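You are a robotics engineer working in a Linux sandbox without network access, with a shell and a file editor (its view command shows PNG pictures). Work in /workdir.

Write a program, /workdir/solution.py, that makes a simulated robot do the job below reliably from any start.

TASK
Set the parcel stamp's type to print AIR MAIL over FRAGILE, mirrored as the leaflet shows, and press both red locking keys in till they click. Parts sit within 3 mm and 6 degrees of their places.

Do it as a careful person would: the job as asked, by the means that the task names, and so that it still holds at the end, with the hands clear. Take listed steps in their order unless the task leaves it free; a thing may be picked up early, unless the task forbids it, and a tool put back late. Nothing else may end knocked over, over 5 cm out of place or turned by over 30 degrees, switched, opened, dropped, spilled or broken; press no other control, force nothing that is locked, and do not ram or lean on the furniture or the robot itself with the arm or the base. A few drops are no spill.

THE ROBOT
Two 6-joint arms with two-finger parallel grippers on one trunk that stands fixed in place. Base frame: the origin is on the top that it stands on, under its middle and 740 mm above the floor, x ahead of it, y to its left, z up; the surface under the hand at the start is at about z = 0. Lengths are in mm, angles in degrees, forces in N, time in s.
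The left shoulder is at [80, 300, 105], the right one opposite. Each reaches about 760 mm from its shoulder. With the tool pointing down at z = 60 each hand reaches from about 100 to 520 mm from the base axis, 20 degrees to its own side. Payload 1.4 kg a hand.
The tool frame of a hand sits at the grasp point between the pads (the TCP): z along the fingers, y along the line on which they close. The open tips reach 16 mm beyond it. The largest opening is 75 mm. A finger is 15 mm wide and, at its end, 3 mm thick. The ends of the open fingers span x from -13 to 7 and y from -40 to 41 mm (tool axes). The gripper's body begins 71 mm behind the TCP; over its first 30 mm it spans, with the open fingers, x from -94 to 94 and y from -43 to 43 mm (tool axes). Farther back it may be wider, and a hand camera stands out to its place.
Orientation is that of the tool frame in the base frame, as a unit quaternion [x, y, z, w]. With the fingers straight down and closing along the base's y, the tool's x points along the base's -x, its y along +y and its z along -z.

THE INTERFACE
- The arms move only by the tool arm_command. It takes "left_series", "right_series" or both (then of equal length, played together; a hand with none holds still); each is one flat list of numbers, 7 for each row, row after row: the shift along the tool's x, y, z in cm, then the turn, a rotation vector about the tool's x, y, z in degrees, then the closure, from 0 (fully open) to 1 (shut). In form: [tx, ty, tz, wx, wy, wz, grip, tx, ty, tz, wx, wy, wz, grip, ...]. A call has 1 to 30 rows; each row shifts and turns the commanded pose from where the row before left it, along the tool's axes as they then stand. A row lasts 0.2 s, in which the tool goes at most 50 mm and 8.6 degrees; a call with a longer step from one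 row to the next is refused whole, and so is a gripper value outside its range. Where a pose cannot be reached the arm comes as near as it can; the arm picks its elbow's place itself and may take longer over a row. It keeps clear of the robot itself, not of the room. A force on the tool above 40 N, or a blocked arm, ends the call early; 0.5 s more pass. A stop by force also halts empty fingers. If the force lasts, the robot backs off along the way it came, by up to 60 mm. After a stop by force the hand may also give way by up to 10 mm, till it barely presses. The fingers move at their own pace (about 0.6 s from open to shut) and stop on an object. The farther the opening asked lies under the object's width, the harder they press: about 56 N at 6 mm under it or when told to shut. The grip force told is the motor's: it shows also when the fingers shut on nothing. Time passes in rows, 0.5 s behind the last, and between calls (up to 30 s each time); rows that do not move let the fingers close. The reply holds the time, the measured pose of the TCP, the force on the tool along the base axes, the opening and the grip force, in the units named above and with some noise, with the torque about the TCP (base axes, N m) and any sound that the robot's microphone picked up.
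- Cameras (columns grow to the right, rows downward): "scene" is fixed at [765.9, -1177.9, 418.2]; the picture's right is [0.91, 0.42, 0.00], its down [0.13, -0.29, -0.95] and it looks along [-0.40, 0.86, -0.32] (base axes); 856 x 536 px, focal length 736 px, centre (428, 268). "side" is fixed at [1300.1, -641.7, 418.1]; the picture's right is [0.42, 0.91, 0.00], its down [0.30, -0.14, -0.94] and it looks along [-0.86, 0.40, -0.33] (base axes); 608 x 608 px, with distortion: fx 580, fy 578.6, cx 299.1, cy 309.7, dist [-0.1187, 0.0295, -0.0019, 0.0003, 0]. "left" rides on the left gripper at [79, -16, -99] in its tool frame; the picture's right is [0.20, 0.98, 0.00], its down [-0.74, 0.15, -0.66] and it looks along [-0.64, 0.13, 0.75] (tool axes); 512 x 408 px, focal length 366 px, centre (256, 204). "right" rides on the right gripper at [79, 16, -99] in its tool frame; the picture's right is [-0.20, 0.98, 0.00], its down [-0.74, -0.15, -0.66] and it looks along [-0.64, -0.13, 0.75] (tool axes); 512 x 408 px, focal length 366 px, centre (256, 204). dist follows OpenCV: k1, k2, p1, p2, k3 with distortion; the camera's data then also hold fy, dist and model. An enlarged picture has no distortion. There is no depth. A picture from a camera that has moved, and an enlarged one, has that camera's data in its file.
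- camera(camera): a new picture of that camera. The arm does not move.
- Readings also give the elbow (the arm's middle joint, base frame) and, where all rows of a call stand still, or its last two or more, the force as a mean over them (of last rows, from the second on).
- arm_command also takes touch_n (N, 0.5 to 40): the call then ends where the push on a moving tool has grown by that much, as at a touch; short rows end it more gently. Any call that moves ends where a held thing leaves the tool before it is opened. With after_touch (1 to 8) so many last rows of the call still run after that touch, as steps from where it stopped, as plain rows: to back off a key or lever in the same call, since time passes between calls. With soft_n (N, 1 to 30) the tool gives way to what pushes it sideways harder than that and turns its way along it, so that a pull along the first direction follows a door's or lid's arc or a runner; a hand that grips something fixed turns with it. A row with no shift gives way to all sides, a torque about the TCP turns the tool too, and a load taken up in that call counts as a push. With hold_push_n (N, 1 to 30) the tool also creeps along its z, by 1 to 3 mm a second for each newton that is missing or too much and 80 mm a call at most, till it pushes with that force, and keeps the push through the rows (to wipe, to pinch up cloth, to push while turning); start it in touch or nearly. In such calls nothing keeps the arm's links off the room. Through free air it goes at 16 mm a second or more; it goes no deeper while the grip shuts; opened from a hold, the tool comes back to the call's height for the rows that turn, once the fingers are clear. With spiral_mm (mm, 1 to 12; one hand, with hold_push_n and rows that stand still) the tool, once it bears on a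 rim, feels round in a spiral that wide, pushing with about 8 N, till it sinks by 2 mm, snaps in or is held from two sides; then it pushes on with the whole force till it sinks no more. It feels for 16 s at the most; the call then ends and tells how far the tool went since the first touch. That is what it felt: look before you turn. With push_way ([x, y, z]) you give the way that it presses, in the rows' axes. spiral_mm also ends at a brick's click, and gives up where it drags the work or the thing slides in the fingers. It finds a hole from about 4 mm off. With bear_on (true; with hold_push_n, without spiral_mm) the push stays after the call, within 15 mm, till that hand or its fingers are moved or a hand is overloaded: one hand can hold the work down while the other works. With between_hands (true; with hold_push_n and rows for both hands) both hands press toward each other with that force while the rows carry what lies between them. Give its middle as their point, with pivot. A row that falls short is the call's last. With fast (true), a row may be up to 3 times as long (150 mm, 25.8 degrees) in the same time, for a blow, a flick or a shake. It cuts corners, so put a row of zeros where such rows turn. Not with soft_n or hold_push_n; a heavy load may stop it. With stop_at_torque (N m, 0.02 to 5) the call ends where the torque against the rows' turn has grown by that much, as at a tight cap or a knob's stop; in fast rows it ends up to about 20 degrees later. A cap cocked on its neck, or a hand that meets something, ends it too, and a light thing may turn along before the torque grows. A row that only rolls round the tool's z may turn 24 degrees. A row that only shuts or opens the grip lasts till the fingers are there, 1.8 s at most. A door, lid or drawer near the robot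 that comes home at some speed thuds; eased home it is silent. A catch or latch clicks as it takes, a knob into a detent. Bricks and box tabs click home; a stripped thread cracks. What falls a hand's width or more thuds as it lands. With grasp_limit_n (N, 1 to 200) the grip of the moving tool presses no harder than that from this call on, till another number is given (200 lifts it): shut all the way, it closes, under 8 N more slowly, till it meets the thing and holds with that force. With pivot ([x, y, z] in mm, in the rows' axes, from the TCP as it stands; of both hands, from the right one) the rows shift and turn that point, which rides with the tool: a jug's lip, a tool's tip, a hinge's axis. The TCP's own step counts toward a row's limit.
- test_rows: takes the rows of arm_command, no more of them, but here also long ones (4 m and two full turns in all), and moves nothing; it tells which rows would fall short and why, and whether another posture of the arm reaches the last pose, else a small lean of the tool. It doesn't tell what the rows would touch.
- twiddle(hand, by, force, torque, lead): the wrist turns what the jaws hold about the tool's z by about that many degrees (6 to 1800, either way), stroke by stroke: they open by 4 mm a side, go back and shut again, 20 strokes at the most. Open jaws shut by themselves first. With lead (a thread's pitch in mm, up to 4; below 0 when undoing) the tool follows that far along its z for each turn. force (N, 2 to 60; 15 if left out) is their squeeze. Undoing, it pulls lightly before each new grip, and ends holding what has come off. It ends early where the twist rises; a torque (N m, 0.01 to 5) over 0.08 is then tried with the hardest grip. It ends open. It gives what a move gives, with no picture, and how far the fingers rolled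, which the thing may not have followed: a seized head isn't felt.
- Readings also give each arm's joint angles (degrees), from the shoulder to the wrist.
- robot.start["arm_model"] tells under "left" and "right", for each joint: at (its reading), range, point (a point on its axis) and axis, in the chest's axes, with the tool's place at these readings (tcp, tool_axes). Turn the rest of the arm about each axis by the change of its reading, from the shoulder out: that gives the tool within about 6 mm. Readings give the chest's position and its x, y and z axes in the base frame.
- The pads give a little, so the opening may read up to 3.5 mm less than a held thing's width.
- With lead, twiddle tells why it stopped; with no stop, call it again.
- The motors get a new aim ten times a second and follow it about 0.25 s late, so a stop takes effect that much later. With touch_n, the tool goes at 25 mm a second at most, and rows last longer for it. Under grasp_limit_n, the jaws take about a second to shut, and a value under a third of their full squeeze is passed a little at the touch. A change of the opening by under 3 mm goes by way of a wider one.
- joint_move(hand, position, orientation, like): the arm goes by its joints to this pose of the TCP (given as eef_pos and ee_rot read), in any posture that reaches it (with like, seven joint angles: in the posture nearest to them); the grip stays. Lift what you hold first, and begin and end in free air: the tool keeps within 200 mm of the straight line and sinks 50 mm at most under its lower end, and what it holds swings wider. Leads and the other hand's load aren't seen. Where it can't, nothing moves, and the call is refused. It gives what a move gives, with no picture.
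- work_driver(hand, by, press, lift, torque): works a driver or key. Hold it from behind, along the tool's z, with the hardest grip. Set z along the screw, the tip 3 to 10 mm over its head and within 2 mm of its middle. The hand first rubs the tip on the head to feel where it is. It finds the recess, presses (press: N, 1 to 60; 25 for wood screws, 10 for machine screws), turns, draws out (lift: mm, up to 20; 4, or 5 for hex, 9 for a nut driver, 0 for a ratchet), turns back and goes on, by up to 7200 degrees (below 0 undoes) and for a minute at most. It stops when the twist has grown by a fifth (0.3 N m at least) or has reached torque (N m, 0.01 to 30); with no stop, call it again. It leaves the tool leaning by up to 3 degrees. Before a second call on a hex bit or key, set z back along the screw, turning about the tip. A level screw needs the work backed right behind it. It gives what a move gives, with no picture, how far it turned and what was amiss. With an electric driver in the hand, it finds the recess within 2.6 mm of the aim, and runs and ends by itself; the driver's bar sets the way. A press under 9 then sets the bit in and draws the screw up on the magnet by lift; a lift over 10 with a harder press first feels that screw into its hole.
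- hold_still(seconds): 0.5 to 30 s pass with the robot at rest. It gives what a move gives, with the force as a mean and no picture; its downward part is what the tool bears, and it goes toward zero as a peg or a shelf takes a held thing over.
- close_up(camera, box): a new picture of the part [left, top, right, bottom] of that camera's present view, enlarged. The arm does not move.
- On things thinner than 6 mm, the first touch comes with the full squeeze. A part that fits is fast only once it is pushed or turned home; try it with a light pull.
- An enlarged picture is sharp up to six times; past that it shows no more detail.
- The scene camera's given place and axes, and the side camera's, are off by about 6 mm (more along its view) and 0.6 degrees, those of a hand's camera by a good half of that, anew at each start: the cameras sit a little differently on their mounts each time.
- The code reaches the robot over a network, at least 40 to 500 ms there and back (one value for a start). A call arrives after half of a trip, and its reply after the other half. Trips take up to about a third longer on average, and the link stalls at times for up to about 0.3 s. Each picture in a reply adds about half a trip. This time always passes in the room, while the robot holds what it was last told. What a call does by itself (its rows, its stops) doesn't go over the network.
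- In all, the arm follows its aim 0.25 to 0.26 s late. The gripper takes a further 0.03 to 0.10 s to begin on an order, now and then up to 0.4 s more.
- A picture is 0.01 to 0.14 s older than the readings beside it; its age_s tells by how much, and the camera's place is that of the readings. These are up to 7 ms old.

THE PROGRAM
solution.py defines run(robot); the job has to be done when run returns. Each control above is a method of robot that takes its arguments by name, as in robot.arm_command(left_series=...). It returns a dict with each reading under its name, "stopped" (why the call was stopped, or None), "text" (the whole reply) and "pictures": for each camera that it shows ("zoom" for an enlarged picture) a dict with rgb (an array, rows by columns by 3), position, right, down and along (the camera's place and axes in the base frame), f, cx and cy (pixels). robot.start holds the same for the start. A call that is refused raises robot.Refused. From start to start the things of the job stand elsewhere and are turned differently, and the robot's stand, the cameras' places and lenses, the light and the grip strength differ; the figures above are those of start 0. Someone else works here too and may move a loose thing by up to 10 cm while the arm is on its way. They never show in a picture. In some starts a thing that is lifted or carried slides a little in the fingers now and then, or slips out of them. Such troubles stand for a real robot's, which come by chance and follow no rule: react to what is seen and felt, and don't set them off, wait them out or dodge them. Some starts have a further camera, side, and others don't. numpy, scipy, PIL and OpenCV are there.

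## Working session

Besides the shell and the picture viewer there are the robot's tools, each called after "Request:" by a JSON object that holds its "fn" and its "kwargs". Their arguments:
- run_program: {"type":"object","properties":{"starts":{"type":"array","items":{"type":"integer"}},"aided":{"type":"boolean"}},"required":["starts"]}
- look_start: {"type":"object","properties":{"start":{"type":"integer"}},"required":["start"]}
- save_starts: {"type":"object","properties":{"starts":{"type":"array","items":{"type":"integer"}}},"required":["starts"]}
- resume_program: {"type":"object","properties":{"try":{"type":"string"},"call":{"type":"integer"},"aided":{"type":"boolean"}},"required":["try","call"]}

Start 0 reads:
clock: 0.0
left_eef_pos: [397.8, 297.3, 131.9]
left_ee_rot: [-0.002, 1.0, -0.003, 0.0]
left_wrist_force: [0.2, -0.6, -0.4]
left_wrist_torque: [-0.01, -0.03, -0.01]
left_opening: 75.1
left_grasp_force: 0.1
left_joint angles: [0.2, 24.8, 0.0, 72.7, 82.5, 89.7, 0.5]
left_elbow: [187.9, 298.1, 343.3]
right_eef_pos: [398.8, -297.6, 130.8]
right_ee_rot: [0.003, 1.0, 0.003, 0.002]
right_wrist_force: [-1.3, 0.4, -0.7]
right_wrist_torque: [0.03, 0.0, 0.07]
right_opening: 75.2
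right_grasp_force: 0.0
right_joint angles: [0.2, 24.9, 0.0, 72.8, 82.1, 89.7, 0.5]
right_elbow: [191.3, -300.9, 347.5]
chest position: [0.0, -0.0, 104.9]
chest axes: [[1.0, 0.0, 0.0], [0.0, 1.0, 0.0], [0.0, 0.0, 1.0]]
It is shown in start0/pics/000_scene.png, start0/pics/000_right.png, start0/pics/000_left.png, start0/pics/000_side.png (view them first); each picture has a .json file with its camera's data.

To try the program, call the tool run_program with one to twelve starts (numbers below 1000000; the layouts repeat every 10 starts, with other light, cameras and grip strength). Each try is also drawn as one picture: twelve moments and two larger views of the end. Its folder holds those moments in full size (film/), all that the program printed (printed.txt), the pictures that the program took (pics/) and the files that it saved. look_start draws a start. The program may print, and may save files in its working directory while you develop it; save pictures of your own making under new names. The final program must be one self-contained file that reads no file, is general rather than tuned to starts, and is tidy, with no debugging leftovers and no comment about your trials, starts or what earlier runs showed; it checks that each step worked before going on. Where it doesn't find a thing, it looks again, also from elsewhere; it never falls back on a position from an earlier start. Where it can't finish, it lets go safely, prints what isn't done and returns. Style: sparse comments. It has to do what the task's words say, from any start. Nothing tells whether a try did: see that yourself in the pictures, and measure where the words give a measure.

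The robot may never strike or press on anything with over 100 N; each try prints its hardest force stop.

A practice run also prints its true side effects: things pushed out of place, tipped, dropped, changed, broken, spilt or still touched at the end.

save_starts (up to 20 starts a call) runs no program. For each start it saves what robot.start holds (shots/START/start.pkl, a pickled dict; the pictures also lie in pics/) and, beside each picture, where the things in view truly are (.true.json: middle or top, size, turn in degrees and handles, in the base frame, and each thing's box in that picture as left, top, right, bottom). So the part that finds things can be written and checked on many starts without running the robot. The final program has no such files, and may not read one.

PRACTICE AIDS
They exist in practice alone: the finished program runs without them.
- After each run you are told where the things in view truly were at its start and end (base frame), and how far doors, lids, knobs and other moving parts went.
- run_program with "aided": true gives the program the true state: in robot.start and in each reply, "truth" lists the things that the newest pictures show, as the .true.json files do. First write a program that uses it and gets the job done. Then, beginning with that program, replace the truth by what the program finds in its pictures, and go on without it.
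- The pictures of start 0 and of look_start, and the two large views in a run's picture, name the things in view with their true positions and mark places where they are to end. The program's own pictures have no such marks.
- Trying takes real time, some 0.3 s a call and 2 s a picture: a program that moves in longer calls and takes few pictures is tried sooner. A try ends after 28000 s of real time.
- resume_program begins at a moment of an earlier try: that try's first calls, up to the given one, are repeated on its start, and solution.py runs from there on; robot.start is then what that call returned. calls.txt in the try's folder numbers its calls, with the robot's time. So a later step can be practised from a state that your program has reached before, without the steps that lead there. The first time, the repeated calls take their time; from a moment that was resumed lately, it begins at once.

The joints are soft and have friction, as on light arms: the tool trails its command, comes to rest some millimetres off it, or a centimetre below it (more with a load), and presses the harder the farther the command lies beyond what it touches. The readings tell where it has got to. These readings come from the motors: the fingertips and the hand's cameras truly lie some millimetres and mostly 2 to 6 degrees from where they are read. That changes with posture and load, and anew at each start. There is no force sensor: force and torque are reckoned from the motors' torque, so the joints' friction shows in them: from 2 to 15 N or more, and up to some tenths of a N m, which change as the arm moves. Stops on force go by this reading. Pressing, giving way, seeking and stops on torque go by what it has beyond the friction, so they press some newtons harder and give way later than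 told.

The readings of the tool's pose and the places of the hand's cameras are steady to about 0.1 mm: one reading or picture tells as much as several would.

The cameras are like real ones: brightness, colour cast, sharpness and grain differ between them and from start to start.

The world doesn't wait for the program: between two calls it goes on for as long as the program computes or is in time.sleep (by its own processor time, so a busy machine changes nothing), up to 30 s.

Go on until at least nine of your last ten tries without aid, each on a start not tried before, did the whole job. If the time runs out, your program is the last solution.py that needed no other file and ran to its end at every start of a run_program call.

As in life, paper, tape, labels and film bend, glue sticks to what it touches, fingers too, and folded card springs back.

```bash
cd /workdir; ls -laR . | head -60; nproc; free -g; python3 -c "import numpy, scipy, cv2, PIL; print(numpy.__version__, scipy.__version__, cv2.__version__, PIL.__version__)"; python3 --version
```

```text
.:
total 16
drwxr-xr-x  4 agent agent 4096 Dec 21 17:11 .
drwxr-xr-x 22 root  root  4096 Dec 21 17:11 ..
drwxr-xr-x  2 agent agent 4096 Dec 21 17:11 pics
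drwxr-xr-x  3 agent agent 4096 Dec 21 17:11 start0

./pics:
total 8
drwxr-xr-x 2 agent agent 4096 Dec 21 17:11 .
drwxr-xr-x 4 agent agent 4096 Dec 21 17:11 ..

./start0:
total 12
drwxr-xr-x 3 agent agent 4096 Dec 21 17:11 .
drwxr-xr-x 4 agent agent 4096 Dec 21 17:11 ..
drwxr-xr-x 2 agent agent 4096 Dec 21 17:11 pics

./start0/pics:
total 1584
drwxr-xr-x 2 agent agent   4096 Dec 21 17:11 .
drwxr-xr-x 3 agent agent   4096 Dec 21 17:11 ..
-rw-r--r-- 1 agent agent    196 Jan  1  1970 000_left.json
-rw-r--r-- 1 agent agent 218421 Jan  1  1970 000_left.png
-rw-r--r-- 1 agent agent    192 Jan  1  1970 000_right.json
-rw-r--r-- 1 agent agent 272837 Jan  1  1970 000_right.png
-rw-r--r-- 1 agent agent    195 Jan  1  1970 000_scene.json
-rw-r--r-- 1 agent agent 628214 Jan  1  1970 000_scene.png
-rw-r--r-- 1 agent agent    272 Jan  1  1970 000_side.json
-rw-r--r-- 1 agent agent 469319 Jan  1  1970 000_side.png
2
               total        used        free      shared  buff/cache   available
Mem:               3           0           3           0           0           3
Swap:              0           0           0
2.3.5 1.16.1 4.12.0 12.3.0
Python 3.13.15
```

View /workdir/start0/pics/000_scene.png

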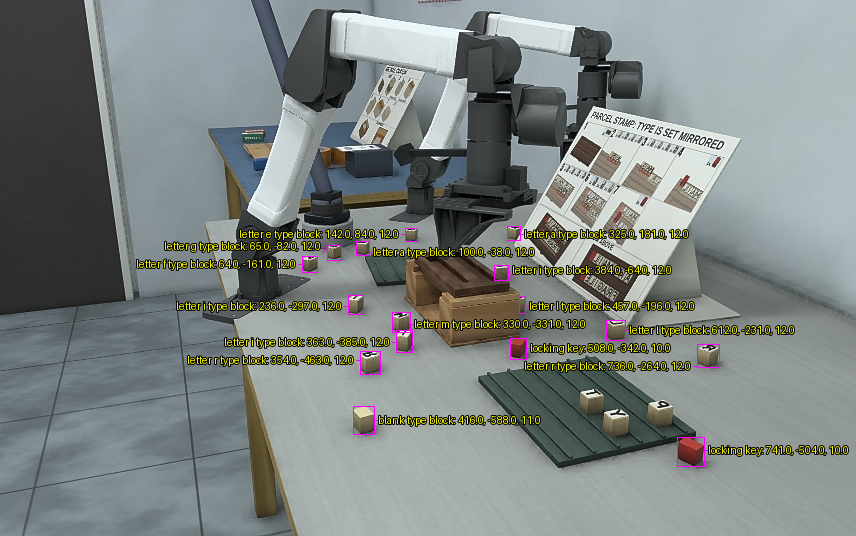

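View /workdir/start0/pics/000_right.png

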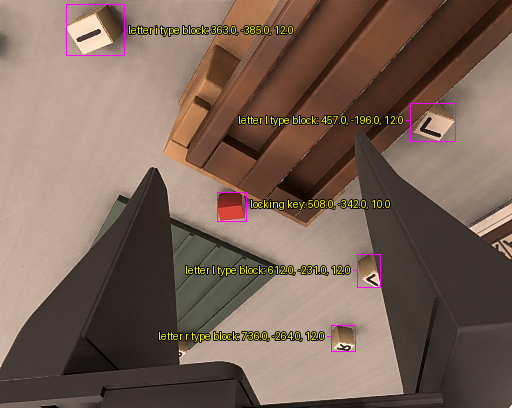

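View /workdir/start0/pics/000_left.png

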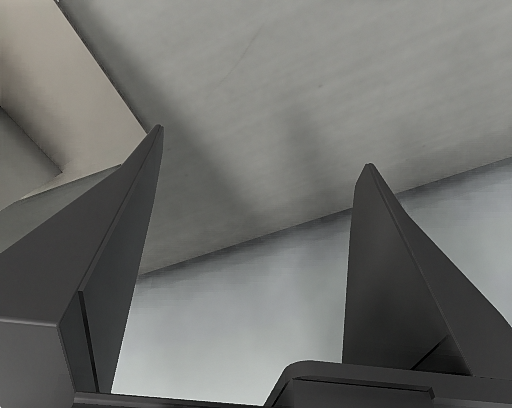

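View /workdir/start0/pics/000_side.png

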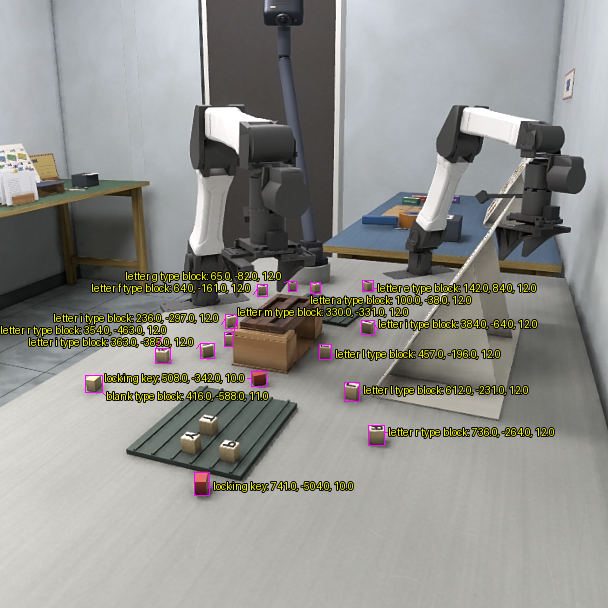

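Request:
{"fn": "save_starts", "kwargs": {"starts": [0,1,2,3,4,5,6,7,8,9,10,11,12,13,14,15,16,17,18,19]}}

```text
shots/0: start.pkl, pics/000_scene.true.json, pics/000_right.true.json, pics/000_left.true.json, pics/000_side.true.json
shots/1: start.pkl, pics/000_scene.true.json, pics/000_right.true.json, pics/000_left.true.json, pics/000_side.true.json
shots/2: start.pkl, pics/000_scene.true.json, pics/000_right.true.json, pics/000_left.true.json, pics/000_side.true.json
shots/3: start.pkl, pics/000_scene.true.json, pics/000_right.true.json, pics/000_left.true.json, pics/000_side.true.json
shots/4: start.pkl, pics/000_scene.true.json, pics/000_right.true.json, pics/000_left.true.json, pics/000_side.true.json
shots/5: start.pkl, pics/000_scene.true.json, pics/000_right.true.json, pics/000_left.true.json, pics/000_side.true.json
shots/6: start.pkl, pics/000_scene.true.json, pics/000_right.true.json, pics/000_left.true.json, pics/000_side.true.json
shots/7: start.pkl, pics/000_scene.true.json, pics/000_right.true.json, pics/000_left.true.json, pics/000_side.true.json
shots/8: start.pkl, pics/000_scene.true.json, pics/000_right.true.json, pics/000_left.true.json, pics/000_side.true.json
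shots/9: start.pkl, pics/000_scene.true.json, pics/000_right.true.json, pics/000_left.true.json, pics/000_side.true.json
shots/10: start.pkl, pics/000_scene.true.json, pics/000_right.true.json, pics/000_left.true.json, pics/000_side.true.json
shots/11: start.pkl, pics/000_scene.true.json, pics/000_right.true.json, pics/000_left.true.json, pics/000_side.true.json
shots/12: start.pkl, pics/000_scene.true.json, pics/000_right.true.json, pics/000_left.true.json, pics/000_side.true.json
shots/13: start.pkl, pics/000_scene.true.json, pics/000_right.true.json, pics/000_left.true.json, pics/000_side.true.json
shots/14: start.pkl, pics/000_scene.true.json, pics/000_right.true.json, pics/000_left.true.json, pics/000_side.true.json
shots/15: start.pkl, pics/000_scene.true.json, pics/000_right.true.json, pics/000_left.true.json, pics/000_side.true.json
shots/16: start.pkl, pics/000_scene.true.json, pics/000_right.true.json, pics/000_left.true.json, pics/000_side.true.json
shots/17: start.pkl, pics/000_scene.true.json, pics/000_right.true.json, pics/000_left.true.json, pics/000_side.true.json
shots/18: start.pkl, pics/000_scene.true.json, pics/000_right.true.json, pics/000_left.true.json, pics/000_side.true.json
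shots/19: start.pkl, pics/000_scene.true.json, pics/000_right.true.json, pics/000_left.true.json, pics/000_side.true.json
```

```bash
cd /workdir; cat start0/pics/*.json; ls -R shots | head -40
```

```text
{"position": [318.9, 281.2, 230.1], "right": [-0.2057, 0.9786, -0.0071], "down": [0.7372, 0.1597, 0.6565], "along": [0.6436, 0.1297, -0.7543], "f": 365.7, "cx": 256.0, "cy": 204.0, "age_s": 0.044}{"position": [320.2, -281.6, 229.6], "right": [0.2089, 0.978, 0.0038], "down": [0.7342, -0.1594, 0.66], "along": [0.646, -0.1351, -0.7512], "f": 365.7, "cx": 256.0, "cy": 204.0, "age_s": 0.02}{"position": [765.9, -1177.9, 418.2], "right": [0.9068, 0.4215, 0.0], "down": [0.1339, -0.288, -0.9482], "along": [-0.3997, 0.8599, -0.3176], "f": 736.3, "cx": 428.0, "cy": 268.0, "age_s": 0.092}{"position": [1300.1, -641.7, 418.1], "right": [0.4235, 0.9059, 0.0], "down": [0.2989, -0.1398, -0.944], "along": [-0.8551, 0.3998, -0.33], "f": 580.0, "cx": 299.1, "cy": 309.7, "fy": 578.6, "dist": [-0.1187, 0.0295, -0.0019, 0.0003, 0], "model": "radial", "age_s": 0.074}shots:
0
1
10
11
12
13
14
15
16
17
18
19
2
3
4
5
6
7
8
9

shots/0:
pics
start.pkl

shots/0/pics:
000_left.json
000_left.png
000_left.true.json
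000_right.json
000_right.png
000_right.true.json
000_scene.json
000_scene.png
000_scene.true.json
000_side.json
000_side.png
000_side.true.json
```

```bash
cd /workdir; cat shots/0/pics/000_scene.true.json; echo; cat shots/0/pics/000_right.true.json; echo; python3 -c "
import pickle
d=pickle.load(open('shots/0/start.pkl','rb'))
for k,v in d.items():
    if k=='pictures':
        for c,p in v.items(): print(c,{a:(b if a!='rgb' else b.shape) for a,b in p.items()})
    else: print(k,repr(v))
"
```

```text
{"time_s": 0.0, "things": [{"name": "letter a type block", "centre": [100.0, -38.0, 12.0], "size": [16.0, 20.0, 23.0], "yaw": -82.0, "tilt": 0, "foot_top_z": [0.0, 23.0], "box": [356, 241, 369, 255]}, {"name": "letter a type block", "centre": [325.0, 181.0, 12.0], "size": [16.0, 20.0, 23.0], "yaw": 74.0, "tilt": 0, "foot_top_z": [0.0, 23.0], "box": [507, 226, 520, 240]}, {"name": "letter i type block", "centre": [236.0, -297.0, 12.0], "size": [16.0, 20.0, 23.0], "yaw": 5.0, "tilt": 0, "foot_top_z": [0.0, 23.0], "box": [348, 295, 363, 314]}, {"name": "letter i type block", "centre": [384.0, -64.0, 12.0], "size": [16.0, 20.0, 23.0], "yaw": 125.0, "tilt": 0, "foot_top_z": [0.0, 23.0], "box": [494, 265, 508, 280]}, {"name": "letter i type block", "centre": [363.0, -385.0, 12.0], "size": [16.0, 20.0, 23.0], "yaw": 8.0, "tilt": 0, "foot_top_z": [0.0, 23.0], "box": [396, 330, 412, 352]}, {"name": "letter r type block", "centre": [736.0, -264.0, 12.0], "size": [16.0, 20.0, 23.0], "yaw": -28.0, "tilt": 0, "foot_top_z": [0.0, 23.0], "box": [697, 344, 719, 367]}, {"name": "letter r type block", "centre": [354.0, -463.0, 12.0], "size": [16.0, 20.0, 23.0], "yaw": 149.0, "tilt": 0, "foot_top_z": [0.0, 23.0], "box": [360, 351, 380, 374]}, {"name": "blank type block", "centre": [416.0,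 -588.0, 11.0], "size": [16.0, 20.0, 21.0], "yaw": -126.0, "tilt": 0, "foot_top_z": [0.0, 21.0], "box": [353, 406, 374, 434]}, {"name": "letter m type block", "centre": [330.0, -331.0, 12.0], "size": [16.0, 20.0, 23.0], "yaw": 155.0, "tilt": 0, "foot_top_z": [0.0, 23.0], "box": [392, 312, 410, 332]}, {"name": "letter l type block", "centre": [457.0, -196.0, 12.0], "size": [16.0, 20.0, 23.0], "yaw": -30.0, "tilt": 0, "foot_top_z": [0.0, 23.0], "box": [519, 296, 525, 313]}, {"name": "letter l type block", "centre": [612.0, -231.0, 12.0], "size": [16.0, 20.0, 23.0], "yaw": -49.0, "tilt": 0, "foot_top_z": [0.0, 23.0], "box": [606, 320, 625, 340]}, {"name": "letter f type block", "centre": [64.0, -161.0, 12.0], "size": [16.0, 20.0, 23.0], "yaw": -7.0, "tilt": 0, "foot_top_z": [0.0, 23.0], "box": [302, 256, 317, 272]}, {"name": "letter g type block", "centre": [65.0, -82.0, 12.0], "size": [16.0, 20.0, 23.0], "yaw": -13.0, "tilt": 0, "foot_top_z": [0.0, 23.0], "box": [327, 245, 341, 260]}, {"name": "letter e type block", "centre": [142.0, 84.0, 12.0], "size": [16.0, 20.0, 23.0], "yaw": -81.0, "tilt": 0, "foot_top_z": [0.0, 23.0], "box": [405, 228, 417, 241]}, {"name": "locking key", "centre": [508.0, -342.0, 10.0], "size": [14.0, 20.0, 20.0], "yaw": -2.0, "tilt": 0, "foot_top_z": [0.0, 20.0], "box": [510, 338, 526, 359]}, {"name": "locking key", "centre": [741.0, -504.0, 10.0], "size": [14.0, 20.0, 20.0], "yaw": -115.0, "tilt": 0, "foot_top_z": [0.0, 20.0], "box": [677, 437, 704, 466]}]}
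{"time_s": 0.0, "things": [{"name": "letter a type block", "centre": [100.0, -38.0, 12.0], "size": [16.0, 20.0, 23.0], "yaw": -82.0, "tilt": 0, "foot_top_z": [0.0, 23.0]}, {"name": "letter a type block", "centre": [325.0, 181.0, 12.0], "size": [16.0, 20.0, 23.0], "yaw": 74.0, "tilt": 0, "foot_top_z": [0.0, 23.0]}, {"name": "letter i type block", "centre": [236.0, -297.0, 12.0], "size": [16.0, 20.0, 23.0], "yaw": 5.0, "tilt": 0, "foot_top_z": [0.0, 23.0]}, {"name": "letter i type block", "centre": [384.0, -64.0, 12.0], "size": [16.0, 20.0, 23.0], "yaw": 125.0, "tilt": 0, "foot_top_z": [0.0, 23.0]}, {"name": "letter i type block", "centre": [363.0, -385.0, 12.0], "size": [16.0, 20.0, 23.0], "yaw": 8.0, "tilt": 0, "foot_top_z": [0.0, 23.0], "box": [66, 4, 124, 55]}, {"name": "letter r type block", "centre": [736.0, -264.0, 12.0], "size": [16.0, 20.0, 23.0], "yaw": -28.0, "tilt": 0, "foot_top_z": [0.0, 23.0], "box": [331, 325, 355, 351]}, {"name": "letter r type block", "centre": [354.0, -463.0, 12.0], "size": [16.0, 20.0, 23.0], "yaw": 149.0, "tilt": 0, "foot_top_z": [0.0, 23.0]}, {"name": "blank type block", "centre": [416.0, -588.0, 11.0], "size": [16.0, 20.0, 21.0], "yaw": -126.0, "tilt": 0, "foot_top_z": [0.0, 21.0]}, {"name": "letter m type block", "centre": [330.0, -331.0, 12.0], "size": [16.0, 20.0, 23.0], "yaw": 155.0, "tilt": 0, "foot_top_z": [0.0, 23.0]}, {"name": "letter l type block", "centre": [457.0, -196.0, 12.0], "size": [16.0, 20.0, 23.0], "yaw": -30.0, "tilt": 0, "foot_top_z": [0.0, 23.0], "box": [410, 103, 455, 141]}, {"name": "letter l type block", "centre": [612.0, -231.0, 12.0], "size": [16.0, 20.0, 23.0], "yaw": -49.0, "tilt": 0, "foot_top_z": [0.0, 23.0], "box": [357, 254, 380, 287]}, {"name": "letter f type block", "centre": [64.0, -161.0, 12.0], "size":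 [16.0, 20.0, 23.0], "yaw": -7.0, "tilt": 0, "foot_top_z": [0.0, 23.0]}, {"name": "letter g type block", "centre": [65.0, -82.0, 12.0], "size": [16.0, 20.0, 23.0], "yaw": -13.0, "tilt": 0, "foot_top_z": [0.0, 23.0]}, {"name": "letter e type block", "centre": [142.0, 84.0, 12.0], "size": [16.0, 20.0, 23.0], "yaw": -81.0, "tilt": 0, "foot_top_z": [0.0, 23.0]}, {"name": "locking key", "centre": [508.0, -342.0, 10.0], "size": [14.0, 20.0, 20.0], "yaw": -2.0, "tilt": 0, "foot_top_z": [0.0, 20.0], "box": [217, 192, 246, 221]}, {"name": "locking key", "centre": [741.0, -504.0, 10.0], "size": [14.0, 20.0, 20.0], "yaw": -115.0, "tilt": 0, "foot_top_z": [0.0, 20.0]}]}
stopped None
text 'clock: 0.0\nleft_eef_pos: [397.8, 297.3, 131.9]\nleft_ee_rot: [-0.002, 1.0, -0.003, 0.0]\nleft_wrist_force: [0.2, -0.6, -0.4]\nleft_wrist_torque: [-0.01, -0.03, -0.01]\nleft_opening: 75.1\nleft_grasp_force: 0.1\nleft_joint angles: [0.2, 24.8, 0.0, 72.7, 82.5, 89.7, 0.5]\nleft_elbow: [187.9, 298.1, 343.3]\nright_eef_pos: [398.8, -297.6, 130.8]\nright_ee_rot: [0.003, 1.0, 0.003, 0.002]\nright_wrist_force: [-1.3, 0.4, -0.7]\nright_wrist_torque: [0.03, 0.0, 0.07]\nright_opening: 75.2\nright_grasp_force: 0.0\nright_joint angles: [0.2, 24.9, 0.0, 72.8, 82.1, 89.7, 0.5]\nright_elbow: [191.3, -300.9, 347.5]\nchest position: [0.0, -0.0, 104.9]\nchest axes: [[1.0, 0.0, 0.0], [0.0, 1.0, 0.0], [0.0, 0.0, 1.0]]'
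clock 0.0
left_eef_pos [397.8, 297.3, 131.9]
left_ee_rot [-0.002, 1.0, -0.003, 0.0]
left_wrist_force [0.2, -0.6, -0.4]
left_wrist_torque [-0.01, -0.03, -0.01]
left_opening 75.1
left_grasp_force 0.1
left_joint angles [0.2, 24.8, 0.0, 72.7, 82.5, 89.7, 0.5]
left_elbow [187.9, 298.1, 343.3]
right_eef_pos [398.8, -297.6, 130.8]
right_ee_rot [0.003, 1.0, 0.003, 0.002]
right_wrist_force [-1.3, 0.4, -0.7]
right_wrist_torque [0.03, 0.0, 0.07]
right_opening 75.2
right_grasp_force 0.0
right_joint angles [0.2, 24.9, 0.0, 72.8, 82.1, 89.7, 0.5]
right_elbow [191.3, -300.9, 347.5]
chest position [0.0, -0.0, 104.9]
chest axes [[1.0, 0.0, 0.0], [0.0, 1.0, 0.0], [0.0, 0.0, 1.0]]
scene {'position': array([  765.9, -1177.9,   418.2]), 'right': array([0.9068, 0.4215, 0.    ]), 'down': array([ 0.1339, -0.288 , -0.9482]), 'along': array([-0.3997,  0.8599, -0.3176]), 'f': 736.3, 'cx': 428.0, 'cy': 268.0, 'age_s': 0.092, 'rgb': (536, 856, 3)}
right {'position': array([ 320.2, -281.6,  229.6]), 'right': array([0.2089, 0.978 , 0.0038]), 'down': array([ 0.7342, -0.1594,  0.66  ]), 'along': array([ 0.646 , -0.1351, -0.7512]), 'f': 365.7, 'cx': 256.0, 'cy': 204.0, 'age_s': 0.02, 'rgb': (408, 512, 3)}
left {'position': array([318.9, 281.2, 230.1]), 'right': array([-0.2057,  0.9786, -0.0071]), 'down': array([0.7372, 0.1597, 0.6565]), 'along': array([ 0.6436,  0.1297, -0.7543]), 'f': 365.7, 'cx': 256.0, 'cy': 204.0, 'age_s': 0.044, 'rgb': (408, 512, 3)}
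side {'position': array([1300.1, -641.7,  418.1]), 'right': array([0.4235, 0.9059, 0.    ]), 'down': array([ 0.2989, -0.1398, -0.944 ]), 'along': array([-0.8551,  0.3998, -0.33  ]), 'f': 580.0, 'cx': 299.1, 'cy': 309.7, 'fy': 578.6, 'dist': array([-0.1187,  0.0295, -0.0019,  0.0003,  0.    ]), 'model': 'radial', 'age_s': 0.074, 'rgb': (608, 608, 3)}
arm_model {'left': {'at': [0.24, 24.83, 0.0, 72.66, 82.48, 89.67, 0.48], 'range': [[-148.0, 173.0], [-88.0, 118.0], [0.0, 0.0], [2.0, 175.0], [-88.0, 88.0], [2.0, 178.0], [-118.0, 118.0]], 'point': [[60.0, 300.0, -40.9], [80.0, 299.9, 0.0], [80.0, 299.9, 0.0], [190.8, 299.4, 239.6], [441.6, 298.4, 267.2], [481.1, 298.3, 193.2], [441.6, 298.2, 157.9]], 'axis': [[0.0, 0.0, -1.0], [0.0042, 1.0, 0.0], [0.0, 0.0, 0.0], [0.0042, 1.0, 0.0], [0.0042, 1.0, 0.0], [1.0, -0.0042, 0.0006], [-0.0005, 0.0057, 1.0]], 'slides': [False, False, False, False, False, False, False], 'tcp': [397.7, 297.3, 26.9], 'tool_axes': [[-1.0, -0.0042, -0.0005], [-0.0041, 1.0, -0.0057], [0.0005, -0.0057, -1.0]]}, 'right': {'at': [0.2, 24.87, 0.0, 72.79, 82.1, 89.75, 0.49], 'range': [[-148.0, 173.0], [-88.0, 118.0], [0.0, 0.0], [2.0, 175.0], [-88.0, 88.0], [2.0, 178.0], [-118.0, 118.0]], 'point': [[60.0, -300.0, -40.9], [80.0, -299.9, 0.0], [80.0, -299.9, 0.0], [191.0, -299.5, 239.6], [441.8, -298.6, 266.4], [481.6, -298.5, 192.6], [442.3, -298.5, 157.1]], 'axis': [[0.0, 0.0, 1.0], [-0.0035, 1.0, 0.0], [0.0, 0.0, 0.0], [-0.0035, 1.0, 0.0], [-0.0035, 1.0, 0.0], [-1.0, -0.0035, -0.0043], [0.0043, 0.0044, -1.0]], 'slides': [False, False, False, False, False, False, False], 'tcp': [398.9, -297.7, 25.9], 'tool_axes': [[-1.0, 0.0049, -0.0043], [0.0049, 1.0, 0.0044], [0.0043, 0.0044, -1.0]]}}
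```

```bash
cd /workdir; mkdir -p v; python3 -c "
import cv2, numpy as np
for g in range(3):
    ims=[]
    for s in range(g*4,g*4+4):
        ims.append(cv2.imread(f'shots/{s}/pics/000_scene.png'))
    print([i.shape for i in ims])
    ims=[cv2.resize(i,(856,536)) for i in ims]
    cv2.imwrite(f'v/sc{g}.png',np.vstack([np.hstack(ims[:2]),np.hstack(ims[2:])]))
"
```

```text
[(536, 856, 3), (536, 856, 3), (536, 856, 3), (536, 856, 3)]
[(536, 856, 3), (536, 856, 3), (536, 856, 3), (536, 856, 3)]
[(536, 856, 3), (536, 856, 3), (536, 856, 3), (536, 856, 3)]
```

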